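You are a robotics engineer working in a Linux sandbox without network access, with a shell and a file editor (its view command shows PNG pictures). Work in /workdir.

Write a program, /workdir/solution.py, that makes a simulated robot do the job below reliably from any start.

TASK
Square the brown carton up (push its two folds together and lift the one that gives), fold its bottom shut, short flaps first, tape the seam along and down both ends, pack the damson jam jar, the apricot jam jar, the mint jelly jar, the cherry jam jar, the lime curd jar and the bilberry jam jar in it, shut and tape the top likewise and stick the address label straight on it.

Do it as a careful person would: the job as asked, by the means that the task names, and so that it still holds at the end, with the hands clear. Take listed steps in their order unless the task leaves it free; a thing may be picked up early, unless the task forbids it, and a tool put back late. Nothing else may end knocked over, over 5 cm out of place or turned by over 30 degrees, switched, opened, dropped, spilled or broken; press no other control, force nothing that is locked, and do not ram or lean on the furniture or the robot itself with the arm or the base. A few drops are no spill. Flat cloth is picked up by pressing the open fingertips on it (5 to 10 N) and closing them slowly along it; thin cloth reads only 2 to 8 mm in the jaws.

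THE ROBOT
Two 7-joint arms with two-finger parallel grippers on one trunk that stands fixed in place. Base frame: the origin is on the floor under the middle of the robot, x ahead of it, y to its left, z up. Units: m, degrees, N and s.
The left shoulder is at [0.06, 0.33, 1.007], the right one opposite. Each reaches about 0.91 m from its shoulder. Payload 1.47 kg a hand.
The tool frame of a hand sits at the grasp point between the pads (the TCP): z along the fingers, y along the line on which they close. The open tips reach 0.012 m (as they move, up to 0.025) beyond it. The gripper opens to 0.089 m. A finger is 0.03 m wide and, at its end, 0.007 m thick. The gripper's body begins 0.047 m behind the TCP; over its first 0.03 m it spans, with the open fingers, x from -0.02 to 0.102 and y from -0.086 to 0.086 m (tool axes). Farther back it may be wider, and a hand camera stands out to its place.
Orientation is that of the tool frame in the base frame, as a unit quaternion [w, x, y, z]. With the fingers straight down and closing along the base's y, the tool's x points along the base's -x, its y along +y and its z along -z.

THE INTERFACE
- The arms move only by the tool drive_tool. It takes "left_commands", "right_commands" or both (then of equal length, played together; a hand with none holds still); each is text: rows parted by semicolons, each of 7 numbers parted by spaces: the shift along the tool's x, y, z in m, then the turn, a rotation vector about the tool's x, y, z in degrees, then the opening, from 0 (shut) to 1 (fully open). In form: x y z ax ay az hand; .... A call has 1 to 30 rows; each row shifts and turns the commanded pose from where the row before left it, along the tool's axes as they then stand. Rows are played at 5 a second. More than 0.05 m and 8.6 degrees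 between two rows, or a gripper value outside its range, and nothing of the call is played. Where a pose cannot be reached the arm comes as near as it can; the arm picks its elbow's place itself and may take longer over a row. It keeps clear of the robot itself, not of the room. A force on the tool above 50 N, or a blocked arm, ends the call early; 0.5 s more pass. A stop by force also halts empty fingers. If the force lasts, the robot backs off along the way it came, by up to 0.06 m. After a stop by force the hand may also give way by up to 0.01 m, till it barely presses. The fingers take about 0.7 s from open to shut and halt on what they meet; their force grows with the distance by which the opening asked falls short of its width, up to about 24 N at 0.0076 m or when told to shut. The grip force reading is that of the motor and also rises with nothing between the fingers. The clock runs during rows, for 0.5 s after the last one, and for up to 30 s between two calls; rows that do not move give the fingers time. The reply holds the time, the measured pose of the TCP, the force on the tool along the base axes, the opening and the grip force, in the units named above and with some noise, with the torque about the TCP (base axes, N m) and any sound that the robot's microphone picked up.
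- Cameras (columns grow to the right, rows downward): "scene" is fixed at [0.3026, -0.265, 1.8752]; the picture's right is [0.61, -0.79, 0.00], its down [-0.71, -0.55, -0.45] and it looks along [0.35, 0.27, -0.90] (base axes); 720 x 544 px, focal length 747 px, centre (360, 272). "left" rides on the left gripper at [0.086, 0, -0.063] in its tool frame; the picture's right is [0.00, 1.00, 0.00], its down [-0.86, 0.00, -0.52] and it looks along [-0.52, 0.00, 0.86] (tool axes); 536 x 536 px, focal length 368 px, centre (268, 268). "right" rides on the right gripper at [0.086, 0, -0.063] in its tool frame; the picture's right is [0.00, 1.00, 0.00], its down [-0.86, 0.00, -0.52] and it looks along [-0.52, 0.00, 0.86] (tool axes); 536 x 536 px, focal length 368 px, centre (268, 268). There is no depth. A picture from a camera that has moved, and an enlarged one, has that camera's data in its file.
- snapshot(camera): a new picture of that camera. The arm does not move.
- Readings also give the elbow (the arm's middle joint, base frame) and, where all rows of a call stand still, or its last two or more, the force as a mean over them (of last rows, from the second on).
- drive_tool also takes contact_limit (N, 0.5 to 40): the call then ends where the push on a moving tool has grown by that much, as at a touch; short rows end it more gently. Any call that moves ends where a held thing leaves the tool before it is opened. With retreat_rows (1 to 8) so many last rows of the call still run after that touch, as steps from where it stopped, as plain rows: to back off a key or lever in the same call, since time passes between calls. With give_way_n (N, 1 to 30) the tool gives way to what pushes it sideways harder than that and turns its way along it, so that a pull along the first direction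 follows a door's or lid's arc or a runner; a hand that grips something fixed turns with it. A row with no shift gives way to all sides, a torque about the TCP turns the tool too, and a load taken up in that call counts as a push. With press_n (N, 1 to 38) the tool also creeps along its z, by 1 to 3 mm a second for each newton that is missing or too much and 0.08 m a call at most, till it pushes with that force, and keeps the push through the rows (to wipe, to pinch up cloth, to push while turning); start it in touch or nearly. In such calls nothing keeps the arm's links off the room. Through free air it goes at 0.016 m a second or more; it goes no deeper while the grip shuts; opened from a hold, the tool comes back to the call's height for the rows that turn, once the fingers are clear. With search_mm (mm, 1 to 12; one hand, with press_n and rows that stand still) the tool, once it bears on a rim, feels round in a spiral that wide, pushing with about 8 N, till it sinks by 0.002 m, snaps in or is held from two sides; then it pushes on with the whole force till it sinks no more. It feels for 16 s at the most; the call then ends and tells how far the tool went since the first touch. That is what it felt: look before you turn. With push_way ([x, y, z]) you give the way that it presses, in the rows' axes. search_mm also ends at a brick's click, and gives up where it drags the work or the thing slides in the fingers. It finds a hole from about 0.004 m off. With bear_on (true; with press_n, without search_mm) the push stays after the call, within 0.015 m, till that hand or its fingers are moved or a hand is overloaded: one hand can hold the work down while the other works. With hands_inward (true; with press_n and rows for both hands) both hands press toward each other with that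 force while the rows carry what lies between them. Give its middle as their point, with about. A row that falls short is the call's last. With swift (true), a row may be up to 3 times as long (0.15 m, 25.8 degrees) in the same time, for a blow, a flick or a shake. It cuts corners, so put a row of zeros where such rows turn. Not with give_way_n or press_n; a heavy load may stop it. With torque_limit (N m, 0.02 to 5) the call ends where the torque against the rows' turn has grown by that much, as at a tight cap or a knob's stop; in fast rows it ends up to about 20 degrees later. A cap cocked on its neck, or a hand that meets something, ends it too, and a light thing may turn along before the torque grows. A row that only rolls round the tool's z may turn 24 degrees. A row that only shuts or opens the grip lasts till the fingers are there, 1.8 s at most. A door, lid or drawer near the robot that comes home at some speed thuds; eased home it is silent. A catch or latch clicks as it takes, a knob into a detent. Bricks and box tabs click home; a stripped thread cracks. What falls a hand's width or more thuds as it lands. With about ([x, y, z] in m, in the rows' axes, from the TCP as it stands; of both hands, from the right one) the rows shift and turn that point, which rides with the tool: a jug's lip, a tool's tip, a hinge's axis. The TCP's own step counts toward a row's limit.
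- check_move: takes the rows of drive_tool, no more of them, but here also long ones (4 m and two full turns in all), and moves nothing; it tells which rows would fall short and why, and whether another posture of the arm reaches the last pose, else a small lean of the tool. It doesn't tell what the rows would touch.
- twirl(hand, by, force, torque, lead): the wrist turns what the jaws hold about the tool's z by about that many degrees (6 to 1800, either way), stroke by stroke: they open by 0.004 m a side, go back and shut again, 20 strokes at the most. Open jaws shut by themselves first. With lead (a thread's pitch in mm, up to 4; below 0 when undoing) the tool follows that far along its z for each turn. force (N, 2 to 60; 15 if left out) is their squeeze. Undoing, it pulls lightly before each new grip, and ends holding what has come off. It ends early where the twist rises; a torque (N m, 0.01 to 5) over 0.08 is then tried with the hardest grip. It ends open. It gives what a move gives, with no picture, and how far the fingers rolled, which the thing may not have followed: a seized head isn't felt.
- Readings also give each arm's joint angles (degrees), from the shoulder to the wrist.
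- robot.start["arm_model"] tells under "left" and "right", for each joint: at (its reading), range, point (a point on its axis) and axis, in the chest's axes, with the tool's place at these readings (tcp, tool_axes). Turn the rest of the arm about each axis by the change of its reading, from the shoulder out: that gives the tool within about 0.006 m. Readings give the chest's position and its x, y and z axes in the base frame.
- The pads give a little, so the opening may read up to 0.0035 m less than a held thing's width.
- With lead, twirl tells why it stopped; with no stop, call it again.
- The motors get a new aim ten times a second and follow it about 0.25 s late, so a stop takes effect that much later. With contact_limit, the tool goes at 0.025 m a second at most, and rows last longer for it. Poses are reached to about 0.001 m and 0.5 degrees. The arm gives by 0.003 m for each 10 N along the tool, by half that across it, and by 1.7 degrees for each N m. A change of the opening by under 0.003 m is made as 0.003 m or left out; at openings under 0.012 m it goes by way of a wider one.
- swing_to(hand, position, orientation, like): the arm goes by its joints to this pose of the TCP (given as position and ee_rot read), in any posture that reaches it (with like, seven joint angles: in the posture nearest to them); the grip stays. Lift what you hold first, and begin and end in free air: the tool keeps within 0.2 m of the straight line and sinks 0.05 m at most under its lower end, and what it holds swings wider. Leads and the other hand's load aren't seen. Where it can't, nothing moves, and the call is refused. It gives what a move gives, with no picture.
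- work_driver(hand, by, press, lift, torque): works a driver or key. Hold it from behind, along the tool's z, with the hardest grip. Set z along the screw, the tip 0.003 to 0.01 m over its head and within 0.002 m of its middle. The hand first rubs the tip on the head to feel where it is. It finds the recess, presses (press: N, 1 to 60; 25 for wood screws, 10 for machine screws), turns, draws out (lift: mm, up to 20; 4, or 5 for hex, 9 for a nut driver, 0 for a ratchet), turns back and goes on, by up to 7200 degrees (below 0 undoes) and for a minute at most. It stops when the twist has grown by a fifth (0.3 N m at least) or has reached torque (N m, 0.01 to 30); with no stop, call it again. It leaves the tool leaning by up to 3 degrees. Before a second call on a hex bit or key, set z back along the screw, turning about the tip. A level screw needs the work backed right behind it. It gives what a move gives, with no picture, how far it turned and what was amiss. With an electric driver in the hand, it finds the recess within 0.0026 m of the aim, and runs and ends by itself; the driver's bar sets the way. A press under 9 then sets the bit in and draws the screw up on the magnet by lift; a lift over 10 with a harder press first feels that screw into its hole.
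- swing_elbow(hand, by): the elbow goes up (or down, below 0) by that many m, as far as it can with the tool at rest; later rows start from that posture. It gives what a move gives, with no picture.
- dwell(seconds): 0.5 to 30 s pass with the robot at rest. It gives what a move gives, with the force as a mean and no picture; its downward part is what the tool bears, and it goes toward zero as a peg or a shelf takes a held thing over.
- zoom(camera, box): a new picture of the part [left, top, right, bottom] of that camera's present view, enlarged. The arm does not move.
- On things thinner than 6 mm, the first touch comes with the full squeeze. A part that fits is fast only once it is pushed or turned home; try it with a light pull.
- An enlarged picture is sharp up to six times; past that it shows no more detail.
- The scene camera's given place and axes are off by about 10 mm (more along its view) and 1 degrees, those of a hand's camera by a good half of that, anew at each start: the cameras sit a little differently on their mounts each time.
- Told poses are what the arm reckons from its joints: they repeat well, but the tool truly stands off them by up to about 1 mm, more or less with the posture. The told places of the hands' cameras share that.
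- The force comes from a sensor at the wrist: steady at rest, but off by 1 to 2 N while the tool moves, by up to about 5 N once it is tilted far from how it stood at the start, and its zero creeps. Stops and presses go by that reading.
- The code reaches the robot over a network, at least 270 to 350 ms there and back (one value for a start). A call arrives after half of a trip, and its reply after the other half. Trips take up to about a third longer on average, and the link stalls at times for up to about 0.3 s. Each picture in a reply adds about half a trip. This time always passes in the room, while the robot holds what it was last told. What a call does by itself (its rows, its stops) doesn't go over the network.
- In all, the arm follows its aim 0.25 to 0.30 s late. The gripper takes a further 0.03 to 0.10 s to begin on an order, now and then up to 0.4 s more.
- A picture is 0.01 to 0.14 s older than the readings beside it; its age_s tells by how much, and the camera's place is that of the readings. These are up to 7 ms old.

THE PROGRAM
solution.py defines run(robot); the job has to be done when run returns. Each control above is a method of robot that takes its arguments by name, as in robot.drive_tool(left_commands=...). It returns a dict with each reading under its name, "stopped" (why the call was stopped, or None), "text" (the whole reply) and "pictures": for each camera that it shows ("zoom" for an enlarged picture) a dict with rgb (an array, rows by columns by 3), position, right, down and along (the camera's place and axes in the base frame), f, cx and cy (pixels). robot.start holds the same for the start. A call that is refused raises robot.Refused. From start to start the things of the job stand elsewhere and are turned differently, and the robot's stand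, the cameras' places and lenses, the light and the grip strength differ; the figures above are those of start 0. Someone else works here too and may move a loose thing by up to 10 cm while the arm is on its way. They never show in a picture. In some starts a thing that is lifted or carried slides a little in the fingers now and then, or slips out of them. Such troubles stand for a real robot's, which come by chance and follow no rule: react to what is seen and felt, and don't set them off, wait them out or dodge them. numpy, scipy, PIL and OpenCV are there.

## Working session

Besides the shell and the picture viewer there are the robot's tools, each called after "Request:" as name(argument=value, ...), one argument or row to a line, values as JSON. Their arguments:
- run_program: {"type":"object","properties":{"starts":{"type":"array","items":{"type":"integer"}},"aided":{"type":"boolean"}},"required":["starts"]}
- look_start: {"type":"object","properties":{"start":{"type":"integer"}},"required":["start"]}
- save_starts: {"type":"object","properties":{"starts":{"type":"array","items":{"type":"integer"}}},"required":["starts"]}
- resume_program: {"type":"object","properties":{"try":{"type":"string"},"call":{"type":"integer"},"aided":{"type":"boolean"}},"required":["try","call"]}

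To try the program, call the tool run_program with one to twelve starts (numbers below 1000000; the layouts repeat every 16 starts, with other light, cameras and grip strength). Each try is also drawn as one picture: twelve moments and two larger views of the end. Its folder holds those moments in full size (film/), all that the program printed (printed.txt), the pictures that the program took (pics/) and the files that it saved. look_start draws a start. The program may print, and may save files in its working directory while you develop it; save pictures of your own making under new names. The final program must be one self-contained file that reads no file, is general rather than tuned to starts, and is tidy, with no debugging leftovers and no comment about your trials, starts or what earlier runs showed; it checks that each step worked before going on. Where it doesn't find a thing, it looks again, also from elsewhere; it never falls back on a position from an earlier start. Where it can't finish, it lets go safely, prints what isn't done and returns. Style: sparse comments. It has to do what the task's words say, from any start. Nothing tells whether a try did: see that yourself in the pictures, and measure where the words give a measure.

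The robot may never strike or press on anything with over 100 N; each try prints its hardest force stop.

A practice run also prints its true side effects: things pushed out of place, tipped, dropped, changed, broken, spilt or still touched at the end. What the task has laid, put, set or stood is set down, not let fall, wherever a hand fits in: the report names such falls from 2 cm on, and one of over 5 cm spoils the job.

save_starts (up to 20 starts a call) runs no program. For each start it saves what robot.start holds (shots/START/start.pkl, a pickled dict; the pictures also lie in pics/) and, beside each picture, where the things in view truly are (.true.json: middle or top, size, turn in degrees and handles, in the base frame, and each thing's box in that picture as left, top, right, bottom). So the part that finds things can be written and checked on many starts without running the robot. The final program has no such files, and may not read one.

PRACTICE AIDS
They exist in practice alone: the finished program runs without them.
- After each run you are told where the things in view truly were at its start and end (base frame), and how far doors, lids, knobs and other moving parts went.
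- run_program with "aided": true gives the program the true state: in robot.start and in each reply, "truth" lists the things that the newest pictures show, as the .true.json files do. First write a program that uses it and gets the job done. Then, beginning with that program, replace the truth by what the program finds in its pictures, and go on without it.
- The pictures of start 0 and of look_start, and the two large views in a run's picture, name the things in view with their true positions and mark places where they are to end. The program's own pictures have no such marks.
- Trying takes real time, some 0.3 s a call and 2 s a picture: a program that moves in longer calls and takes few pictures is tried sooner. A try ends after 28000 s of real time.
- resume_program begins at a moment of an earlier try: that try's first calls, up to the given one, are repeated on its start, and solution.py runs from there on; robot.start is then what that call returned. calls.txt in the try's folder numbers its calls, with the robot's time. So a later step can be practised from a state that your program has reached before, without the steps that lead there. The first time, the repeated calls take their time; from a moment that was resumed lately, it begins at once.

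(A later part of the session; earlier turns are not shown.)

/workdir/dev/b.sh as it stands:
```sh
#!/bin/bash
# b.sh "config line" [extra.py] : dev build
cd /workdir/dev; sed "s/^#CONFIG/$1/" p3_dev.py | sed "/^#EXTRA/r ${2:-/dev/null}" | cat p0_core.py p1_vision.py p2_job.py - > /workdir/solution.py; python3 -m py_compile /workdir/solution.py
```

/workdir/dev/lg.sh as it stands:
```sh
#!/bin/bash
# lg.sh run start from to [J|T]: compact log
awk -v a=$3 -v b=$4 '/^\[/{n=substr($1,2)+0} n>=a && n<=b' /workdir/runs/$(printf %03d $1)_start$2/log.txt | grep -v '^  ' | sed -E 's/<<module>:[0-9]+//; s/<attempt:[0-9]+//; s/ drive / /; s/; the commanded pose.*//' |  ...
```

```bash
cd /workdir/dev; sed -n 381,729p p2_job.py
```

```text
                seen = True
            elif shift.any():
                self.slide_flat(shift)
                self.survey()
            else:
                return
        raise Snag('there is no room to open the carton')

    def slot(self, name, h):
        """The place in the carton for this jar that leaves the others within reach of their hands."""
        at = seat(self.carton, JAR_GRIP + 0.007)
        slots = [at(A([u, v, 0]), hanging(-90 if v > 0 else 90))[:2] for u, v in SLOTS]
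        slots = [s for s in slots if all(norm((s[0] - p)[:2]) > 0.03 for p in self.packed.values())]
        hands = {other: 'left' if p[1] > 0 else 'right' for other, p in self.jars.items()} | {name: h}
        if len(slots) < len(hands):
            raise Snag('there is no room in the carton')
        costs = [[norm(self.arms.stretch(hand, *s)) ** 8 for s in slots] for hand in hands.values()]
        goal = slots[linear_sum_assignment(costs)[1][list(hands).index(name)]]
        for p in self.packed.values():
            apart = level(goal[0] - p, 0)
            goal = moved(goal, unit(apart) * np.clip(0.055 - norm(apart), 0, 0.005))
        return goal

    def pack(self, name):
        arms = self.arms
        if name in self.packed:
            return
        if self.awkward(name):
            self.park(name, self.in_the_way(self.spots))
        h, _ = self.pick_jar(name, [0])
        goal = self.slot(name, h)
        above = arms.within_reach(h, *moved(goal, 0.19 * Z))
        arms.go({h: [arms.within_reach(h, level(arms.aim[h][0], 1.0), arms.aim[h][1]), above]})
        if self.set_down(h, goal, 0.085, 4) > 0.015:
            raise Snag('the %s jar does not go down into the carton' % name)
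        arms.release(h, 0.058)
        arms.go({h: [moved(goal, 0.085 * Z), moved(goal, 0.13 * Z), (*above[:2], 1.0)]}, hold=1)
        self.packed[name] = level(goal[0], PACKED_LID)
        del self.jars[name]
        self.follow_packed([self.view(h)])
        arms.move(h, A([0.48, 0.3 * SIDE[h], 1.02]))

    def follow_packed(self, views):
        """Notes where the jars stand in the carton. Tells which of them are not to be seen."""
        lids = [c for view in views for c, _ in find_lids(view, PACKED_LID)]
        missing = []
        for name, p in self.packed.items():
            near = [c for c in lids if norm(c - p) < 0.025]
            if near:
                self.packed[name] = np.median(near, 0)
            else:
                missing.append(name)
        return missing

    def check_packing(self):
        self.arms.rest()
        above = self.look_down('left', level(self.carton, PACKED_LID), X, 0.34)
        missing = self.follow_packed([above] + self.find_carton('spread'))
        missing += [name for name, p in self.packed.items() if rectangle_distance(p, self.carton, (LONG, WIDE)) > 0]
        if missing:
            raise Snag('the %s jar does not stand in the carton' % missing[0])

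    # The carton

    def slide_flat(self, shift):
        arms = self.arms
        press = lambda gap: touch(level(self.flat, TABLE + 0.008), Z, hanging(0), 0.8, gap)
        self.travel('left', press(0.025), 0.92)
        arms.move('left', *press(-0.002), step=0.005, hold=1)
        arms.move('left', *arms.shifted('left', shift), step=0.008, hold=1)
        arms.move('left', *arms.shifted('left', 0.15 * Z))

    def square(self):
        arms = self.arms
        self.make_room()
        advance = self.plan_squaring()[1]
        ready, steps, _, end = squaring(self.flat, advance, self.work[0])
        arms.both([{h: arms.within_reach(h, *moved(goal, 0.2 * Z)) for h, goal in ready.items()},
                   {h: moved(goal, 0.06 * Z) for h, goal in ready.items()}])
        if arms.both([ready], contact_limit=8):
            raise Snag('something is in the way at the folds')
        arms.both(steps[:1], step=0.005)
        arms.both(steps[1:])
        # Bent well past square, the walls spring back to square.
        arc = lambda angle: 0.17 * A([0, -cos(angle), sin(angle)])
        bent = lambda angle, lift=0.0: moved(steps[-1]['right'], arc(angle) - arc(104) + lift * Z)
        left = steps[-1]['left']
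        arms.go({'left': [moved(left, A([0, 0.02, 0.015])), moved(left, A([0, 0.04, 0.06])), moved(left, A([0, 0.16, 0.2]))],
                 'right': [bent(108), bent(110), bent(112)]}, step=0.02)
        arms.go({'right': [bent(120), bent(128)]}, step=0.012)
        arms.go({'right': [bent(135), bent(142), bent(150)]}, step=0.004, contact_limit=10)
        arms.go({'right': [bent(angle, 0.0003 * (140 - angle)) for angle in range(130, 70, -10)] +
                          [moved(bent(80), A([0, -0.03, 0.08]))]}, step=0.012)
        self.carton, self.height, self.state = end - [0, 0.115, 0], LYING, 'tube'
        self.find_carton('tube')

    def stand_up(self):
        """Takes the lying tube between the fingertips and stands it on its top flaps."""
        arms = self.arms
        start, end = self.carton, A([self.work[0] - 0.025, 0.03, 0])
        lying = lambda squeeze, lift=0.0, tilt=28: pair(seat(start, LYING + lift), clasp(0.122, 0, tilt, squeeze, 1))
        standing = lambda squeeze, lift=0.0: pair(seat(end, ON_FLAPS + lift, rot(Y, 90)), clasp(0.122, 0, 0, squeeze, 1))
        arms.both([lying(-0.03, 0.16), lying(-0.03, 0.02), lying(-0.02)])
        arms.both([lying(0.005)], step=0.008, hold=2)
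        arms.both([lying(0.005, 0.12, 15)], step=0.02)
        arms.both([pair(seat(start + k * (end - start), LYING + 0.12, rot(Y, 90 * k)), clasp(0.122, 0, 15 * (1 - k), 0.005, 1))
                   for k in np.linspace(0, 1, 16)[1:]])
        arms.both([standing(0.005, 0.012)], step=0.02)
        arms.both([standing(0.005, 0.001)], step=0.004, hold=1)
        arms.both([standing(-0.02)], step=0.008)
        arms.both([standing(-0.04, 0.05), standing(-0.06, 0.2)])
        self.carton, self.height, self.state = end - [0, 0, 90], ON_FLAPS, 'open'
        self.find_carton('open')

    def spread_flaps(self):
        """Takes the long flaps, turns the carton by them if it stands crosswise, and bends them outward."""
        arms = self.arms
        start = self.carton
        crosswise = abs(start[2] - WORK_YAW) > 20
        end = self.work if crosswise else start
        leans = (30, -8 if crosswise else 10)
        at = seat(start, self.height)
        above = pair(at, flap_pinches(0, 0.6, leans, 0.06))
        arms.both([{h: moved(goal, A([0, 0.12 * SIDE[h], 0.02])) for h, goal in above.items()}, above])
        arms.both([pair(at, flap_pinches(0, 0.6, leans))], step=0.02)
        if crosswise:
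            arms.both([pair(at, flap_pinches(0, 0, leans))], hold=4)
            arms.both([pair(seat(start + k * (end - start), self.height + 0.012), flap_pinches(0, 0, leans)) for k in np.linspace(0, 1, 16)])
            at = seat(end, self.height)
            arms.both([pair(at, flap_pinches(0, 0, leans))], step=0.006, hold=1)
        arms.both([pair(at, flap_pinches(angle, 0.15, leans)) for angle in np.r_[0, 0, 0:76:6.25, 75:34:-8]])
        arms.both([pair(at, flap_pinches(35, 0.5, leans, beyond)) for beyond in (0, 0, 0.06)], step=0.02)
        self.carton = end
        self.find_carton('spread', 'open')

    def fold(self):
        """Folds the short flaps in and the long ones over them."""
        arms = self.arms
        at = seat(self.carton, self.height)
        near = lambda goal, *by: at(*moved(goal, A(by)))
        ready = short_flap_pushes(0, 0.02)
        arms.both([{'left': near(ready['left'], -0.03, 0.1, 0.07), 'right': near(ready['right'], -0.02, -0.12, 0.12)},
                   {'left': near(ready['left'], 0, 0, 0.05), 'right': near(ready['right'], -0.02, 0, 0.04)}, pair(at, ready)])
        arms.both([pair(at, short_flap_pushes(angle)) for angle in np.linspace(0, 97, 14)], hold=1)
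        held = short_flap_pushes(97)
        long = lambda h, *angles: [at(*long_flap_push(h, angle)) for angle in angles]
        first, second = long_flap_push('right', -38, 0.02), long_flap_push('left', -38, 0.02)
        arms.go({'right': [near(held['right'], -0.06, 0, 0.04), near((held['right'][0], first[1]), -0.08, -0.22, 0.06),
                           near(first, 0, -0.04, 0.01), at(*first)] + long('right', *range(-35, 81, 10), 80)})
        arms.go({'left': [at(*backed(held['left'], 0.12)), near(second, 0, 0.05, 0.13), near(second, 0, 0.04, 0.01), at(*second)],
                 'right': long('right', 80, 90, 93, 93)})
        arms.go({'left': long('left', *range(-35, 86, 10), 92)}, hold=1)
        arms.go({h: long(h, 80, 70, 60, 50, 40, 30) + [near(long_flap_push(h, 30), 0, 0.08 * s, 0.08)] for h, s in SIDE.items()})
        self.find_carton('folded', 'spread')

    def turn_over(self):
        arms = self.arms
        start, end = self.carton, self.work
        lifted = 0.94

        def grasp(k, z, squeeze):
            """The hands after share k of the half turn, with the gripped point at height z."""
            pose, turn = start + k * (end - start), rot(Y, -180 * k)
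            return pair(seat(pose, z, turn), clasp(WIDE, 0, 40 * (1 - 2 * k), squeeze, -1))
        low, high = ON_FLAPS - 0.02, UPRIGHT + 0.02
        arms.both([grasp(0, 1.05, -0.08), grasp(0, low + 0.03, -0.025), grasp(0, low, -0.02)])
        arms.both([grasp(0, low, 0.005)], step=0.008, hold=2)
        arms.both([grasp(0, lifted, 0.005)], step=0.02)
        arms.both([grasp(k, lifted, 0.005) for k in np.linspace(0, 1, 30)[1:]])
        arms.both([grasp(1, high + 0.015, 0.005)], step=0.02)
        arms.both([grasp(1, high, 0.005)], step=0.004, hold=1)
        arms.both([grasp(1, high, -0.02)], step=0.008)
        arms.both([grasp(1, high + 0.04, -0.03), grasp(1, 1.0, -0.07)])
        self.carton, self.height, self.state = end, UPRIGHT, 'open'
        self.find_carton('open')

    # Taping

    def take_gun(self):
        arms = self.arms
        for _ in range(3):
            view = self.look_down('right', place([[-0.16, 0.032, 0.78]], self.gun)[0], heading(self.gun[2]))
            seen = find_gun([view])
            if seen is None:
                raise Snag('the tape gun is not where it was')
            shift, self.gun = norm((seen - self.gun)[:2]), seen
            if shift < 0.02:
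                break
        goal = place([GUN_GRIP], self.gun)[0], hanging(self.gun[2]), 0.6
        arms.go({'right': [moved(goal, 0.12 * Z), moved(goal, 0.045 * Z)]})
        if arms.move('right', *goal, contact_limit=6):
            raise Snag('something is in the way of the tape gun')
        self.lift('right', goal, 0.022)
        arms.move('right', *arms.within_reach('right', *moved(goal, 0.28 * Z)[:2]), step=0.025)

    def tape(self):
        """The left hand holds the flaps down while the right one rolls the tape up the far end, along and down."""
        arms = self.arms
        arms.rest()
        self.take_gun()
        at = seat(self.carton, self.height)
        axes = rot(Z, self.carton[2])
        front, side = rot(Y, -35) @ hanging(0), rot(X, -35) @ hanging(-90)
        hold = lambda u, R, opening, gap: at(*touch(A([u, 0, HIGH]), Z, R, opening, gap))
        arms.move('left', *hold(-0.06, front, 1, 0.11))
        arms.go({'left': [hold(-0.06, front, o, gap) for o, gap in ((1, 0.06), (0.9, 0.03), (0.6, 0.01), (0.4, -0.006))]}, step=0.008)
        offset = np.zeros(3)

        def gun(u, z, facing, tilt, push, gap=0.0):
            """The roller pushed on the carton's outline at (u, z), allowing for how the arm gives."""
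            normal = A([cos(facing), 0, sin(facing)])
            R = frame(Y, A([sin(tilt), 0, -cos(tilt)]))
            give = push * (0.00065 * normal + 0.00135 * (normal @ R[:, 1]) * R[:, 1])
            return at(A([u, 0, z]) + (ROLLER_RADIUS + gap) * normal - give + offset - R @ ROLLER, R)

        def roll(*steps, push=6.0):
            """Rolls through the steps, then corrects the way by the push that is felt. Tells that push."""
            arms.go({'right': [gun(*step, push) for step in steps]}, step=0.008, turn=4, hold=2)
            _, _, facing, tilt = steps[-1]
            normal = A([cos(facing), 0, sin(facing)])
            felt = (arms.force('right') - idle) @ axes @ normal
            offset[:] += normal * np.clip(felt - push, -5, 5) * (0.00065 + 0.00135 * cos(facing - tilt) ** 2) * 0.8
            return felt
        clear = gun(LONG, 0, 0, 8, 0, 0.018)
        over = gun(LONG, 0.1, 0, 12, 0, 0.02)
        arms.go({'right': [arms.within_reach('right', *moved(over, A([-0.05, -0.2, 0.02]))[:2]), arms.within_reach('right', *over[:2]), clear]}, hold=3)
        idle = arms.force('right')
        arms.heard.clear()
        roll((LONG, 0, 0, 6), push=1.5)
        for _ in range(5):
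            if roll((LONG, 0, 0, 6)) > 4.8:
                break
        roll((LONG, 0.022, 0, 6))
        if 'rip' not in arms.heard:
            raise Snag('the tape does not stick')
        roll(*[(LONG, HIGH, facing, 6) for facing in (0, 30, 60, 90)], (0.105, HIGH, 90, 6))
        roll((0.06, HIGH, 90, 10))
        arms.go({'left': [hold(-0.07, front, 0.4, 0.04), moved(hold(-0.07, front, 0.5, 0.06), 0.15 * axes[:, 1]),
                          moved(hold(0.02, side, 0.5, 0.06), 0.15 * axes[:, 1])]})
        roll((-0.02, HIGH, 90, 35))
        roll((-0.095, HIGH, 90, 57))
        arms.go({'left': [hold(0.02, side, 0.5, gap) for gap in (0.04, 0.01, 0.002, -0.007)]}, hold=1)
        # A hard push would lock the roller on the corner, so it goes round lightly.
        arms.go({'right': [gun(-0.118, HIGH, 90, 63, 5), gun(-0.12, HIGH, 115, 65, 4), gun(-LONG, 0.049, 145, 67, 2.5),
                           gun(-LONG, 0.049, 175, 68, 1), gun(-LONG, 0.042, 180, 68, 1)]}, step=0.008, turn=4)
        for _ in range(5):
            if roll((-LONG, 0.042, 180, 68), push=5) > 4:
                break
        roll((-LONG, 0.025, 180, 68), push=5)
        roll((-LONG, 0, 180, 68), push=5)
        arms.heard.clear()
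        for tilt, gap in ((45, 0), (28, 0.003), (20, 0.004)):
            arms.move('right', *gun(-LONG, 0, 180, tilt, 0, gap), turn=5, hold=1)
            if 'snap' in arms.heard:
                break
        else:
            raise Snag('the tape is not cut')
        away = gun(-LONG, 0.13, 180, 25, 0, 0.04)
        arms.go({'right': [gun(-LONG, 0, 180, 25, 0, 0.03), away, moved(away, A([0.1, -0.25, 0]))],
                 'left': [hold(0.02, side, 0.5, 0.02), moved(hold(0.02, side, 0.5, 0.12), 0.1 * Y)]})
        self.put('right', self.taken['right'], 1.05)
        arms.rest()
        if taped_share(self.find_carton('shut'), self.carton, self.height + HIGH) < 0.9:
            raise Snag('the tape does not cover the seam')

    # The label

    def stick_label(self):
        """Takes the label by its overhanging third, lays it on the carton far end first, and presses it on."""
        arms = self.arms
        arms.rest()
        view = self.look_down('left', level(self.label, FEEDER_TOP), X, 0.26)
        self.label, whiteness = find_label([view])
        if whiteness < 0.9:
            raise Snag('the label is not where it was')
        tab = rot(Y, 32)

        def pinch(hinge, swing, opening=None):
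            """The hand on the label's near third, whose crease lies at hinge."""
            R = tab @ rot(Z, swing) @ frame(X, Y)
            return hinge - 0.021 * tab[:, 0] - tip(0) * R[:, 2], R, opening
        feeder, crease = seat(self.label, FEEDER_TOP), -0.019 * X
        peeling = [crease + [-0.02, 0, 0.02], crease + [-0.07, 0, 0.05], crease + [-0.07, 0, 0.17]]
        for swing in (0, 20, -20, 40, -40, 55):
            way = [feeder(*pinch(hinge, swing)) for hinge in [crease - 0.05 * X] + peeling]
            if min(norm(arms.stretch('left', *goal[:2])) for goal in way) > 0.25:
                break
        self.travel('left', feeder(*pinch(crease + [-0.05, 0, 0.01], swing, 0.6)), 0.93)
        arms.move('left', *feeder(*pinch(crease, swing)), step=0.01)
        arms.move('left', opening=0, hold=4)
        arms.go({'left': way[1:]}, step=0.012)
        top = seat(self.carton, self.height + HIGH)
        far = A([0.04, 0.04, 0])
        laying = lambda angle, lift=0.0: top(*pinch(far + 0.076 * A([-cos(angle), 0, sin(angle)]) + lift * Z, swing))
        self.travel('left', laying(63, 0.025), 1.0, hold=2)
        arms.go({'left': [laying(63, -0.002)] + [laying(angle) for angle in range(58, 0, -7)]}, step=0.008, hold=1)
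        thumb = rot(X, 20) @ hanging(0)
        spot = lambda along, gap: top(*touch(far - along * X, Z, thumb, 0, gap))
        self.travel('right', moved(spot(0.02, 0.04), -0.1 * Y), 0.95)
        arms.go({'right': [spot(0.02, 0.03), spot(0.02, 0.008), spot(0.02, -0.003)]}, hold=1)
        arms.move('left', opening=0.14, hold=3)
        end = arms.aim['left']
        back = -top(np.zeros(3), tab)[1][:, 0]
        arms.move('left', *moved(end, 0.03 * back), step=0.005)
        arms.go({'left': [moved(end, 0.06 * back), moved(end, 0.06 * back + [0, 0.2, 0.1])]})
        for along in (0.057, 0.095):
            arms.go({'right': [arms.shifted('right', 0.03 * Z), spot(along, 0.03), spot(along, 0.015), spot(along, 0.005), spot(along, -0.003)]}, hold=2)
        arms.move('right', *spot(0.095, 0.08))
        arms.rest()
        middle = top(far - 0.057 * X, np.eye(3))[0]
        seen, whiteness = find_label([self.look_down('left', middle, X)], middle[2], middle)
        if whiteness < 0.9 or abs(wrap(seen[2] - self.carton[2], 180)) > 8:
            raise Snag('the label does not lie straight on the carton')

    # The whole job

    def let_go(self):
        """Puts back what the hands hold and takes them out of the way."""
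        arms = self.arms
        idle = [h for h in SIDE if h not in arms.holding]
        if idle:
            arms.go({h: [(None, None, min(1, arms.gap(h) / STROKE + 0.15))] for h in idle}, hold=3)
            arms.go({h: [backed(arms.aim[h], 0.04), arms.within_reach(h, *moved(backed(arms.aim[h], 0.04), 0.08 * Z))] for h in idle}, step=0.02)
        for h in list(arms.holding):
            self.put(h, self.taken[h], 1.05)
        arms.rest()

    def attempt(self, step):
        """Does a step. After a snag it lets go, looks at everything afresh and tries again."""
        for self.retries in range(5):
            try:
                if self.retries and step != self.survey:
                    self.survey()
                return step()
            except Snag as snag:
                trouble = snag
                self.let_go()
        raise trouble

    def steps(self):
        jobs = {'square the carton up': [self.survey, self.square],
                'fold the bottom shut': [self.stand_up, self.spread_flaps, self.fold],
                'tape the bottom': [self.tape],
                'turn the carton over': [self.turn_over, self.spread_flaps],
                **{'pack the %s jar' % name: [partial(self.pack, name)] for name in JARS},
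                'shut the top': [self.check_packing, self.fold],
                'tape the top': [self.tape],
                'stick the label on': [self.stick_label, self.arms.rest]}
        return [(name, step) for name, steps in jobs.items() for step in steps]
```

```bash
cd /workdir/dev; ./b.sh "LAST=99"
```

```text
(no output)
```

Request:
run_program(
  starts=[32,33,34,35],
  aided=true,
)

```text
start 32: the program ran to its end; ended at 935 s after 351 calls; force stops 0; side effects: none; picture: runs/043_start32/film.png
truly, at the start (base frame, m): brown carton middle [0.658, 0.088, 0.742], turned -103.0 degrees; damson jam jar middle [0.541, 0.4, 0.772], turned -57.0 degrees; brown carton inside top [0.614, 0.098, 0.828], turned -103.0 degrees; apricot jam jar middle [0.628, 0.28, 0.772], turned 77.0 degrees; mint jelly jar middle [0.796, 0.273, 0.772], turned -26.0 degrees; cherry jam jar middle [0.567, -0.23, 0.772], turned -108.0 degrees; lime curd jar middle [0.673, -0.253, 0.772], turned -77.0 degrees; bilberry jam jar middle [0.878, -0.228, 0.772], turned 134.0 degrees; address label middle [0.658, 0.421, 0.816], turned -83.0 degrees; brown carton left bottom flap middle [0.578, 0.142, 0.749], turned to 0.0 degrees (shut 90.0, open 0.0); brown carton front bottom flap middle [0.566, 0.108, 0.742], turned to 0.0 degrees (shut 90.0, open 0.0); brown carton left wall middle [0.666, 0.122, 0.749], turned to 2.0 degrees (shut 90.0, open 0.0); label feeder middle [0.684, 0.424, 0.777], turned -83.0 degrees; brown carton back bottom flap middle [0.529, -0.057, 0.752], turned to 0.0 degrees (shut 90.0, open 0.0); brown carton left top flap middle [0.753, 0.102, 0.749], turned to 0.0 degrees (shut 90.0, open 0.0); brown carton front top flap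 middle [0.75, 0.067, 0.742], turned to 0.0 degrees (shut 90.0, open 0.0)
truly, at the end (base frame, m): brown carton middle [0.571, -0.067, 0.792], turned 165.0 degrees; address label middle [0.588, 0.059, 0.845], turned -105.0 degrees; brown carton right top flap middle [0.518, 0.035, 0.839], turned to 89.8 degrees (shut 90.0, open 0.0); brown carton back top flap middle [0.608, 0.058, 0.843], turned to 90.1 degrees (shut 90.0, open 0.0); brown carton right wall middle [0.477, 0.047, 0.792], turned to 91.3 degrees (shut 90.0, open 0.0); brown carton front top flap middle [0.581, -0.025, 0.843], turned to 90.1 degrees (shut 90.0, open 0.0); label feeder middle [0.684, 0.424, 0.777], turned -83.0 degrees; brown carton back wall middle [0.619, 0.1, 0.792], turned to 88.7 degrees (shut 90.0, open 0.0)
truly, parts that move: brown carton left bottom flap turns from 90 (shut) to 0 (open) degrees: 0 at the start, 0 to 95.3 on the way, 89.7 at the end; brown carton front bottom flap turns from 90 (shut) to 0 (open) degrees: 0 at the start, -33 to 90.3 on the way, 90 at the end; brown carton left wall turns from 90 (shut) to 0 (open) degrees: 2 at the start, 2 to 108.2 on the way, 91.3 at the end; brown carton back bottom flap turns from 90 (shut) to 0 (open) degrees: 0 at the start, -33 to 90.3 on the way, 90 at the end; brown carton left top flap turns from 90 (shut) to 0 (open) degrees: 0 at the start, 0 to 96.4 on the way, 89.8 at the end; brown carton front top flap turns from 90 (shut) to 0 (open) degrees: 0 at the start, -32.9 to 90.3 on the way, 90.1 at the end; brown carton back wall turns from 90 (shut) to 0 (open) degrees: 178 at the start, 45.1 to 178 on the way, 88.7 at the end; brown carton back top flap turns from 90 (shut) to 0 (open) degrees: 0 at the start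, -32.5 to 90.3 on the way, 90.1 at the end
done 934.1

start 33: the program ran to its end; ended at 166 s after 74 calls; force stops 0; side effects: none; picture: runs/043_start33/film.png
truly, at the start (base frame, m): brown carton middle [0.505, 0.085, 0.742], turned -90.0 degrees; damson jam jar middle [0.394, 0.266, 0.772], turned 67.0 degrees; brown carton inside top [0.46, 0.085, 0.828], turned -90.0 degrees; apricot jam jar middle [0.384, 0.352, 0.772], turned -103.0 degrees; mint jelly jar middle [0.735, 0.234, 0.772], turned -107.0 degrees; cherry jam jar middle [0.406, -0.235, 0.772], turned -34.0 degrees; lime curd jar middle [0.529, -0.245, 0.772], turned -70.0 degrees; bilberry jam jar middle [0.682, -0.224, 0.772], turned -173.0 degrees; address label middle [0.532, 0.303, 0.816], turned -107.0 degrees; brown carton back bottom flap middle [0.411, -0.085, 0.752], turned to 0.0 degrees (shut 90.0, open 0.0); brown carton back wall middle [0.505, -0.085, 0.752], turned to 178.0 degrees (shut 90.0, open 0.0); brown carton back top flap middle [0.599, -0.085, 0.752], turned to 0.0 degrees (shut 90.0, open 0.0); label feeder middle [0.557, 0.296, 0.777], turned -107.0 degrees; red tape gun middle [0.528, -0.385, 0.769], turned 0.0 degrees; brown carton left bottom flap middle [0.415, 0.12, 0.749], turned to 0.0 degrees (shut 90.0, open 0.0); brown carton left wall middle [0.505, 0.12, 0.749], turned to 2.0 degrees (shut 90.0, open 0.0)
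truly, at the end (base frame, m): brown carton middle [0.505, 0.085, 0.742], turned -90.0 degrees; damson jam jar middle [0.443, 0.431, 0.772], turned 122.0 degrees; brown carton inside top [0.46, 0.085, 0.828], turned -90.0 degrees; apricot jam jar middle [0.384, 0.352, 0.772], turned -103.0 degrees; mint jelly jar middle [0.716, 0.239, 0.772], turned -107.0 degrees; cherry jam jar middle [0.37, -0.299, 0.772], turned -43.0 degrees; lime curd jar middle [0.477, -0.515, 0.772], turned -104.0 degrees; bilberry jam jar middle [0.679, -0.527, 0.772], turned 131.0 degrees; address label middle [0.532, 0.303, 0.816], turned -107.0 degrees; label feeder middle [0.557, 0.296, 0.777], turned -107.0 degrees; red tape gun middle [0.528, -0.385, 0.769], turned 0.0 degrees; brown carton left bottom flap middle [0.415, 0.12, 0.749], turned to 0.0 degrees (shut 90.0, open 0.0); brown carton left wall middle [0.505, 0.12, 0.749], turned to 2.0 degrees (shut 90.0, open 0.0); brown carton front bottom flap middle [0.411, 0.085, 0.742], turned to 0.0 degrees (shut 90.0, open 0.0); brown carton left top flap middle [0.595, 0.12, 0.749], turned to 0.0 degrees (shut 90.0, open 0.0)
truly, parts that move: brown carton back bottom flap turns from 90 (shut) to 0 (open) degrees: 0 at the start, 0 to 0 on the way, 0 at the end; brown carton back wall turns from 90 (shut) to 0 (open) degrees: 178 at the start, 178 to 178 on the way, 178 at the end; brown carton back top flap turns from 90 (shut) to 0 (open) degrees: 0 at the start, 0 to 0 on the way, 0 at the end; brown carton left bottom flap turns from 90 (shut) to 0 (open) degrees: 0 at the start, 0 to 0 on the way, 0 at the end; brown carton left wall turns from 90 (shut) to 0 (open) degrees: 2 at the start, 2 to 2 on the way, 2 at the end;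 brown carton front top flap turns from 90 (shut) to 0 (open) degrees: 0 at the start, 0 to 0 on the way, 0 at the end; brown carton left top flap turns from 90 (shut) to 0 (open) degrees: 0 at the start, 0 to 0 on the way, 0 at the end; brown carton front bottom flap turns from 90 (shut) to 0 (open) degrees: 0 at the start, 0 to 0 on the way, 0 at the end
snag 71 a hand did not reach its goal
snag 73 a hand did not reach its goal
FAILED step 1 square the carton up Snag('a hand did not reach its goal') call 73

start 34: the program ran to its end; ended at 992 s after 375 calls; force stops 0; side effects: none; picture: runs/043_start34/film.png
truly, at the start (base frame, m): brown carton middle [0.58, -0.019, 0.742], turned -83.0 degrees; damson jam jar middle [0.491, 0.198, 0.772], turned -54.0 degrees; brown carton inside top [0.536, -0.025, 0.828], turned -83.0 degrees; apricot jam jar middle [0.718, 0.158, 0.772], turned 100.0 degrees; mint jelly jar middle [0.503, 0.285, 0.772], turned 71.0 degrees; cherry jam jar middle [0.586, -0.365, 0.772], turned -97.0 degrees; lime curd jar middle [0.785, -0.027, 0.772], turned -151.0 degrees; bilberry jam jar middle [0.778, -0.318, 0.772], turned -6.0 degrees; address label middle [0.683, 0.281, 0.816], turned -61.0 degrees; brown carton back bottom flap middle [0.507, -0.199, 0.752], turned to 0.0 degrees (shut 90.0, open 0.0); brown carton back wall middle [0.6, -0.188, 0.752], turned to 178.0 degrees (shut 90.0, open 0.0); brown carton left bottom flap middle [0.487, 0.005, 0.749], turned to 0.0 degrees (shut 90.0, open 0.0); brown carton front bottom flap middle [0.487, -0.03, 0.742], turned to 0.0 degrees (shut 90.0, open 0.0); brown carton left wall middle [0.576, 0.015, 0.749], turned to 2.0 degrees (shut 90.0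, open 0.0); label feeder middle [0.706, 0.293, 0.777], turned -61.0 degrees; brown carton back top flap middle [0.693, -0.177, 0.752], turned to 0.0 degrees (shut 90.0, open 0.0)
truly, at the end (base frame, m): brown carton middle [0.529, -0.074, 0.792], turned 165.0 degrees; address label middle [0.546, 0.052, 0.845], turned -106.0 degrees; brown carton right top flap middle [0.478, 0.028, 0.839], turned to 89.9 degrees (shut 90.0, open 0.0); brown carton back top flap middle [0.568, 0.05, 0.843], turned to 90.1 degrees (shut 90.0, open 0.0); brown carton front top flap middle [0.54, -0.032, 0.843], turned to 90.1 degrees (shut 90.0, open 0.0); brown carton back wall middle [0.579, 0.092, 0.792], turned to 88.2 degrees (shut 90.0, open 0.0); brown carton right wall middle [0.437, 0.041, 0.792], turned to 91.8 degrees (shut 90.0, open 0.0); label feeder middle [0.706, 0.293, 0.777], turned -61.0 degrees
truly, parts that move: brown carton back bottom flap turns from 90 (shut) to 0 (open) degrees: 0 at the start, -33.3 to 90.1 on the way, 90 at the end; brown carton back wall turns from 90 (shut) to 0 (open) degrees: 178 at the start, 45.6 to 178 on the way, 88.2 at the end; brown carton left bottom flap turns from 90 (shut) to 0 (open) degrees: 0 at the start, 0 to 94.9 on the way, 89.7 at the end; brown carton front bottom flap turns from 90 (shut) to 0 (open) degrees: 0 at the start, -32.4 to 90 on the way, 90 at the end; brown carton left wall turns from 90 (shut) to 0 (open) degrees: 2 at the start, 2 to 109.3 on the way, 91.8 at the end; brown carton back top flap turns from 90 (shut) to 0 (open) degrees: 0 at the start, -32.3 to 90.3 on the way, 90.1 at the end; brown carton front top flap turns from 90 (shut) to 0 (open) degrees: 0 at the start, -32.3 to 90.3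 on the way, 90.1 at the end; brown carton left top flap turns from 90 (shut) to 0 (open) degrees: 0 at the start, -1.5 to 93.9 on the way, 89.9 at the end
snag 83 not all jars are to be seen
snag 99 not all jars are to be seen
done 991.1

start 35: the program ran to its end; ended at 943 s after 353 calls; force stops 0; side effects: none; picture: runs/043_start35/film.png
truly, at the start (base frame, m): brown carton middle [0.555, -0.065, 0.742], turned -90.0 degrees; damson jam jar middle [0.733, 0.048, 0.772], turned -86.0 degrees; brown carton inside top [0.51, -0.065, 0.828], turned -90.0 degrees; apricot jam jar middle [0.571, 0.103, 0.772], turned 75.0 degrees; mint jelly jar middle [0.493, 0.134, 0.772], turned 113.0 degrees; cherry jam jar middle [0.45, -0.416, 0.772], turned -138.0 degrees; lime curd jar middle [0.56, -0.412, 0.772], turned -71.0 degrees; bilberry jam jar middle [0.691, -0.43, 0.772], turned 1.0 degrees; address label middle [0.58, 0.235, 0.816], turned -90.0 degrees; brown carton left bottom flap middle [0.465, -0.03, 0.749], turned to 0.0 degrees (shut 90.0, open 0.0); label feeder middle [0.606, 0.235, 0.777], turned -90.0 degrees; brown carton left wall middle [0.555, -0.03, 0.749], turned to 2.0 degrees (shut 90.0, open 0.0); brown carton back bottom flap middle [0.461, -0.235, 0.752], turned to 0.0 degrees (shut 90.0, open 0.0); brown carton front bottom flap middle [0.461, -0.065, 0.742], turned to 0.0 degrees (shut 90.0, open 0.0); brown carton back wall middle [0.555, -0.235, 0.752], turned to 178.0 degrees (shut 90.0, open 0.0); brown carton left top flap middle [0.645, -0.03, 0.749], turned to 0.0 degrees (shut 90.0, open 0.0)
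truly, at the end (base frame, m): brown carton middle [0.525, -0.075, 0.792], turned 165.0 degrees; address label middle [0.551, 0.052, 0.845], turned -105.0 degrees; label feeder middle [0.606, 0.235, 0.777], turned -90.0 degrees; brown carton right top flap middle [0.474, 0.028, 0.839], turned to 89.9 degrees (shut 90.0, open 0.0); brown carton back top flap middle [0.564, 0.049, 0.843], turned to 90.2 degrees (shut 90.0, open 0.0); brown carton front top flap middle [0.536, -0.033, 0.843], turned to 90.2 degrees (shut 90.0, open 0.0); brown carton back wall middle [0.576, 0.091, 0.792], turned to 88.4 degrees (shut 90.0, open 0.0); brown carton right wall middle [0.433, 0.041, 0.792], turned to 91.6 degrees (shut 90.0, open 0.0); red tape gun middle [0.579, -0.533, 0.769], turned -1.0 degrees
truly, parts that move: brown carton left bottom flap turns from 90 (shut) to 0 (open) degrees: 0 at the start, 0 to 95.1 on the way, 89.7 at the end; brown carton left wall turns from 90 (shut) to 0 (open) degrees: 2 at the start, 2 to 109.1 on the way, 91.6 at the end; brown carton back bottom flap turns from 90 (shut) to 0 (open) degrees: 0 at the start, -33.1 to 90.3 on the way, 90 at the end; brown carton front bottom flap turns from 90 (shut) to 0 (open) degrees: 0 at the start, -33.2 to 90.3 on the way, 90 at the end; brown carton back wall turns from 90 (shut) to 0 (open) degrees: 178 at the start, 45.3 to 178 on the way, 88.4 at the end; brown carton left top flap turns from 90 (shut) to 0 (open) degrees: 0 at the start, -2.4 to 95.6 on the way, 89.9 at the end; brown carton back top flap turns from 90 (shut) to 0 (open) degrees: 0 at the start, -32.3 to 90.3 on the way, 90.2 at the end; brown carton front top flap turns from 90 (shut) to 0 (open) degrees: 0 at the start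, -32.8 to 90.3 on the way, 90.2 at the end
snag 40 something is in the way of the apricot jam jar
done 942.3
```

```bash
cd /workdir; dev/lg.sh 43 33 62 74 J; grep -E 'CARTON|VISION|SNAG|STEP' runs/043_start34/log.txt | cut -c1-170
```

```text
[62 t=140] pick_jar:975<park:1005 | R 0.683 -0.224 0.854 F(0.1 0.0 0.9) o=74.4 J(6 38 5 82 -4 60 -28) 
[63 t=143] pick_jar:976<park:1005 | R 0.683 -0.224 0.799 F(-0.2 -0.1 0.1) o=74.0 J(6 42 5 85 -4 53 -27) 
[64 t=145] grip:238<lift:982 | R 0.683 -0.224 0.799 F(0.1 0.2 0.3) o=49.6 J(6 42 5 85 -4 53 -27) 
[65 t=148] lift:984<pick_jar:978 | R 0.682 -0.225 0.869 F(0.0 -0.1 -2.0) o=49.6 J(6 37 5 82 -3 62 -28) 
[66 t=151] travel:954<put:998 | R 0.680 -0.528 0.889 F(0.0 0.1 -1.9) o=49.6 J(-12 41 -9 72 6 68 -3) 
[67 t=152] set_down:991<put:999 | R 0.680 -0.527 0.829 F(-0.2 -0.3 -1.5) o=49.6 J(-12 44 -8 77 7 60 -4) 
[68 t=155] set_down:992<put:999 | R 0.680 -0.527 0.800 F(0.1 -0.2 -1.7) o=49.6 J(-12 46 -8 78 7 57 -4) TOUCH
[69 t=157] release:245<put:1000 | R 0.680 -0.527 0.800 F(0.1 -0.1 0.1) o=74.4 J(-12 46 -8 78 7 57 -4) 
[70 t=159] put:1001<park:1013 | R 0.680 -0.526 0.899 F(0.3 -0.6 -0.6) o=74.4 J(-12 40 -9 71 6 69 -3) 
[71 t=162] rest:250<look_round:802 | L 0.421 0.332 1.080 F(-0.8 0.2 0.0) o=74.0 J(0 -23 -1 120 0 82 -0) | R 0.680 -0.525 1.064 F(0.2 -0.2 -0.3) o=74.4 J(-16 55 -7 18 6 107 -1) right hand out of reach, approached as far as the arm can: row 5 (row 5: the arm is 
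SNAG ('a hand did not reach its goal',) go 206
[72 t=164] let_go:1356 | L 0.421 0.332 1.080 F(-0.8 0.1 0.0) o=88.0 J(0 -22 -1 120 0 82 -0) | R 0.680 -0.525 1.064 F(-0.2 -0.1 0.0) o=88.4 J(-16 54 -7 20 6 107 -1) 
[73 t=165] let_go:1357 | L 0.421 0.332 1.100 F(-0.4 0.4 -0.5) o=88.0 J(0 -22 -1 117 0 86 -0) | R 0.679 -0.525 1.067 F(-0.3 -0.6 0.2) o=88.4 J(-16 52 -7 23 5 105 -1) right hand out of reach, approached as far as the arm can: row 1 (row 1: the arm is stretched; 
SNAG ('a hand did not reach its goal',) go 206
Traceback (most recent call last):
<run_path>.Snag: a hand did not reach its goal

During handling of the above exception, another exception occurred:

Traceback (most recent call last):
<run_path>.Snag: a hand did not reach its goal

[74 t=165] snaps <module>:74<_run_code:88 scene Fb=0 Lb=0 Lt=0 Lw=2 in [0.46, 0.085, 0.828] yaw -90.0 tilt 0
=== STEP 0 square the carton up survey after call 0
VISION find_gun [ 0.768 -0.533 -0.5  ]
VISION find_label [ 0.685  0.279 29.51   1.492]
VISION find_flat [ 0.595 -0.106  6.624  0.439]
=== STEP 1 square the carton up square after call 14
SNAG ('not all jars are to be seen',) name_jars 856
SNAG ('not all jars are to be seen',) name_jars 856
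VISION find_gun [ 0.768 -0.532 -0.25 ]
VISION find_label [ 0.685  0.279 29.402  1.491]
VISION find_flat [ 0.595 -0.106  6.631  0.431]
VISION find_tube [ 0.556 -0.161  2.331  0.502 80.   ]
CARTON tube 127 2 height 0.828 expected 0.555 -0.166 0.000 true 0.560 -0.147 1.000 err -4.0 -13.7 1.3
=== STEP 2 fold the bottom shut stand_up after call 127
CARTON open 139 2 height 0.876 expected 0.530 0.030 -90.000 true 0.531 0.031 -89.000 err 0.7 -2.3 -0.8
=== STEP 3 fold the bottom shut spread_flaps after call 139
CARTON spread 149 2 height 0.876 expected 0.555 0.010 -15.000 true 0.551 0.011 -14.000 err 1.9 -0.5 -1.5
=== STEP 4 fold the bottom shut fold after call 149
CARTON folded 159 2 height 0.876 expected 0.553 0.010 -15.492 true 0.561 0.014 -11.000 err -3.5 2.9 -1.1
=== STEP 5 tape the bottom tape after call 159
VISION find_gun [ 0.771 -0.535 -0.75 ]
CARTON shut 198 2 height 0.876 expected 0.558 0.017 -12.101 true 0.562 0.012 -12.000 err -5.8 -0.3 0.5
VISION taped_share 1.0
=== STEP 6 turn the carton over turn_over after call 198
CARTON open 209 2 height 0.7925 expected 0.555 0.010 -15.000 true 0.551 0.011 -15.000 err 4.1 -0.8 -0.4
=== STEP 7 turn the carton over spread_flaps after call 209
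CARTON spread 216 2 height 0.7925 expected 0.555 0.010 -15.440 true 0.551 0.011 -15.000 err 3.6 -2.5 -0.5
=== STEP 8 pack the damson jam jar  after call 216
=== STEP 9 pack the apricot jam jar  after call 230
=== STEP 10 pack the mint jelly jar  after call 243
=== STEP 11 pack the cherry jam jar  after call 256
=== STEP 12 pack the lime curd jar  after call 269
=== STEP 13 pack the bilberry jam jar  after call 282
=== STEP 14 shut the top check_packing after call 295
CARTON spread 303 2 height 0.7925 expected 0.555 0.009 -15.466 true 0.551 0.010 -15.000 err 2.2 -2.8 -0.8
=== STEP 15 shut the top fold after call 303
CARTON folded 313 2 height 0.7925 expected 0.553 0.007 -15.759 true 0.551 0.010 -15.000 err 2.3 3.2 -0.4
=== STEP 16 tape the top tape after call 313
VISION find_gun [ 0.772 -0.537 -1.5  ]
CARTON shut 352 2 height 0.7925 expected 0.553 0.013 -15.414 true 0.551 0.010 -15.000 err 1.3 -1.3 -0.1
VISION taped_share 1.0
=== STEP 17 stick the label on stick_label after call 352
VISION find_label [ 0.683  0.279 29.621  1.051]
VISION find_label [  0.545   0.05  -15.895   1.234]
=== STEP 18 stick the label on rest after call 373
```

View /workdir/runs/043_start32/film.png

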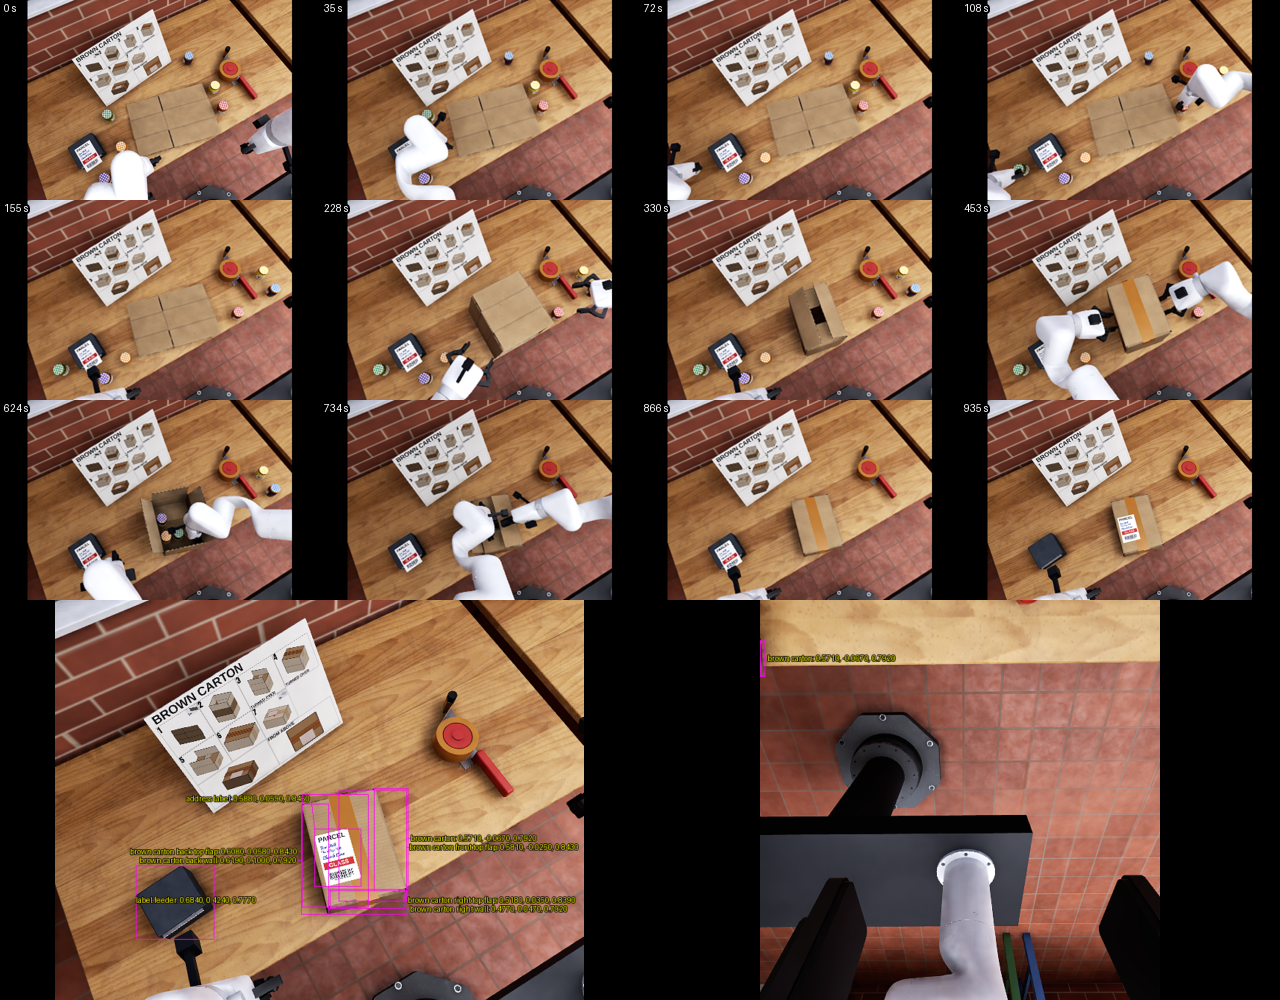

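```bash
cd /workdir; dev/lg.sh 43 34 15 100 | grep -E 'TOUCH|snaps|SNAG|lift' | cut -c1-130; ls runs/043_start34/pics | head -60 | tr '\n' ' '; cat dev/off.py dev/sheet.py
```

```text
[16 t=35] snaps pick_jar:968<park:1005 right Bb=0 Bt=0 Bw=178 Rb=-0 Rt=-0 Rw=2 in [0.536, -0.025, 0.828] yaw -83.0 tilt 0
[19 t=42] grip:238<lift:982 | R 0.589 -0.365 0.801 F(-0.1 -1.0 0.0) o=49.6 
[20 t=45] lift:984<pick_jar:978 | R 0.589 -0.365 0.871 F(-0.1 0.0 -2.2) o=49.6 
[23 t=50] set_down:992<put:999 | R 0.518 -0.387 0.806 F(-0.1 -0.2 -2.0) o=49.2 TOUCH
[27 t=57] snaps pick_jar:968<park:1005 right Bb=0 Bt=0 Bw=178 Rb=-0 Rt=-0 Rw=2 in [0.536, -0.025, 0.828] yaw -83.0 tilt 0
[30 t=65] grip:238<lift:982 | R 0.780 -0.318 0.797 F(0.2 -0.7 0.2) o=49.6 
[31 t=67] lift:984<pick_jar:978 | R 0.780 -0.317 0.867 F(0.2 -0.1 -2.1) o=49.6 
[34 t=75] set_down:992<put:999 | R 0.530 -0.603 0.797 F(0.3 0.3 -2.1) o=49.6 TOUCH
[38 t=82] snaps pick_jar:968<park:1005 left Fb=0 Ft=0 Lb=0 Lt=0 Lw=2 in [0.536, -0.025, 0.828] yaw -83.0 tilt 0
[41 t=90] grip:238<lift:982 | L 0.490 0.196 0.801 F(1.4 0.6 1.3) o=49.6 
[42 t=92] lift:984<pick_jar:978 | L 0.489 0.196 0.871 F(0.1 0.0 -2.2) o=49.6 
[45 t=98] set_down:992<put:999 | L 0.471 0.378 0.801 F(0.0 0.1 -2.0) o=49.6 TOUCH
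[49 t=106] snaps pick_jar:968<park:1005 left Fb=0 Ft=0 Lb=0 Lt=0 Lw=2 in [0.536, -0.025, 0.828] yaw -83.0 tilt 0
[52 t=113] grip:238<lift:982 | L 0.718 0.158 0.796 F(0.0 0.0 0.2) o=49.9 
[53 t=116] lift:984<pick_jar:978 | L 0.718 0.158 0.866 F(0.4 0.0 -2.1) o=49.9 
[56 t=122] set_down:992<put:999 | L 0.600 0.391 0.798 F(0.4 -0.1 -2.0) o=49.9 TOUCH
[60 t=131] snaps pick_jar:968<park:1005 right Bt=0 Bw=178 Ft=0 Lt=0 Lw=2 in [0.536, -0.025, 0.828] yaw -83.0 tilt 0
[63 t=139] grip:238<lift:982 | R 0.786 -0.026 0.793 F(-1.0 0.4 -0.4) o=49.6 
[64 t=141] lift:984<pick_jar:978 | R 0.786 -0.026 0.863 F(-0.3 -0.5 -2.5) o=49.6 
[67 t=150] set_down:992<put:999 | R 0.659 -0.603 0.793 F(0.5 0.4 -2.4) o=49.6 TOUCH
[73 t=163] snaps look_round:811<survey:871 left Bb=0 Bt=0 Bw=178 Fb=0 Lb=0 Lw=2 in [0.536, -0.025, 0.828] yaw -83.0 tilt 0
[74 t=163] snaps look_round:811<survey:871 right Bb=0 Bt=0 Bw=178 Fb=0 Lb=0 Lw=2 in [0.536, -0.025, 0.828] yaw -83.0 tilt 0
[76 t=168] snaps look_round:811<survey:871 left Bb=0 in [0.536, -0.025, 0.828] yaw -83.0 tilt 0
[77 t=168] snaps look_round:811<survey:871 right Bb=0 in [0.536, -0.025, 0.828] yaw -83.0 tilt 0
[79 t=173] snaps look_round:811<survey:871 left Fb=0 Ft=0 Lb=0 Lt=0 Lw=2 in [0.536, -0.025, 0.828] yaw -83.0 tilt 0
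[80 t=173] snaps look_round:811<survey:871 right Fb=0 Ft=0 Lb=0 Lt=0 Lw=2 in [0.536, -0.025, 0.828] yaw -83.0 tilt 0
SNAG ('not all jars are to be seen',) name_jars 856
[89 t=193] snaps look_round:811<survey:871 left Bb=0 Bt=0 Bw=178 Fb=0 Rb=-0 Rt=-0 Rw=2 in [0.536, -0.025, 0.828] yaw -83.0 tilt 0
[90 t=193] snaps look_round:811<survey:871 right Bb=0 Bt=0 Bw=178 Fb=0 Lb=0 Lw=2 in [0.536, -0.025, 0.828] yaw -83.0 tilt 0
[92 t=198] snaps look_round:811<survey:871 left Bb=0 in [0.536, -0.025, 0.828] yaw -83.0 tilt 0
[93 t=198] snaps look_round:811<survey:871 right Bb=0 in [0.536, -0.025, 0.828] yaw -83.0 tilt 0
[95 t=203] snaps look_round:811<survey:871 left Fb=0 Ft=0 Lb=0 Lt=0 Lw=2 in [0.536, -0.025, 0.828] yaw -83.0 tilt 0
[96 t=203] snaps look_round:811<survey:871 right Fb=0 Ft=0 Lb=0 Lt=0 Lw=2 in [0.536, -0.025, 0.828] yaw -83.0 tilt 0
SNAG ('not all jars are to be seen',) name_jars 856
000_left.json 000_left.png 000_right.json 000_right.png 000_scene.json 000_scene.png 006_left.json 006_left.png 007_right.json 007_right.png 009_left.json 009_left.png 011_right.json 011_right.png 013_left.json 013_left.png 014_right.json 014_right.png 022_right.json 022_right.png 036_right.json 036_right.png 051_left.json 051_left.png 066_left.json 066_left.png 081_right.json 081_right.png 098_left.json 098_left.png 099_right.json 099_right.png 102_left.json 102_left.png 103_right.json 103_right.png 105_left.json 105_left.png 106_right.json 106_right.png 117_left.json 117_left.png 118_right.json 118_right.png 121_left.json 121_left.png 122_right.json 122_right.png 124_left.json 124_left.png 125_right.json 125_right.png 136_left.json 136_left.png 137_right.json 137_right.png 139_left.json 139_left.png 140_right.json 140_right.png import json, glob, pickle, sys, time, os
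for _f in ('p0_core.py', 'p1_vision.py'):
    if os.path.exists('/workdir/dev/' + _f): exec(open('/workdir/dev/' + _f).read())
np.set_printoptions(precision=4, suppress=True, linewidth=160)
def load(f):
    f = f[:-4] if f.endswith('.png') else f
    d = json.load(open(f + '.json'))
    p = {k: (np.array(v) if isinstance(v, list) else v) for k, v in d.items()}
    p['rgb'] = cv2.imread(f + '.png')[:, :, ::-1].copy()
    return p
def things(s):
    T = {}
    for f in glob.glob('/workdir/shots/%d/pics/*.true.json' % (s % 16)):
        for t in json.load(open(f))['things']: T[t['name']] = t
    return T
def montage(ims, cols, out='/workdir/tmp/a.png'):
    h, w = max(i.shape[0] for i in ims), max(i.shape[1] for i in ims)
    rows = (len(ims) + cols - 1) // cols
    M = np.zeros((rows * h, cols * w, 3), np.uint8)
    for k, i in enumerate(ims):
        i = np.clip(i, 0, 255).astype(np.uint8)
        if i.ndim == 2: i = np.dstack([i] * 3)
        M[k // cols * h:k // cols * h + i.shape[0], k % cols * w:k % cols * w + i.shape[1]] = i
    cv2.imwrite(out, M[:, :, ::-1])
import sys, glob
from PIL import Image, ImageDraw
# usage: sheet.py out cols width files...
out, cols, w = sys.argv[1], int(sys.argv[2]), int(sys.argv[3])
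fs = sys.argv[4:]
ims = [Image.open(f).convert('RGB') for f in fs]
ims = [i.resize((w, int(i.size[1] * w / i.size[0])), Image.LANCZOS) for i in ims]
h = max(i.size[1] for i in ims)
rows = (len(ims) + cols - 1) // cols
W = Image.new('RGB', (cols * w, rows * h))
for k, i in enumerate(ims):
    d = ImageDraw.Draw(i); d.rectangle([0, 0, 130, 12], fill='black'); d.text((2, 0), fs[k].split('/')[-1][:-4], fill='white')
    W.paste(i, ((k % cols) * w, (k // cols) * h))
W.save(out)
```

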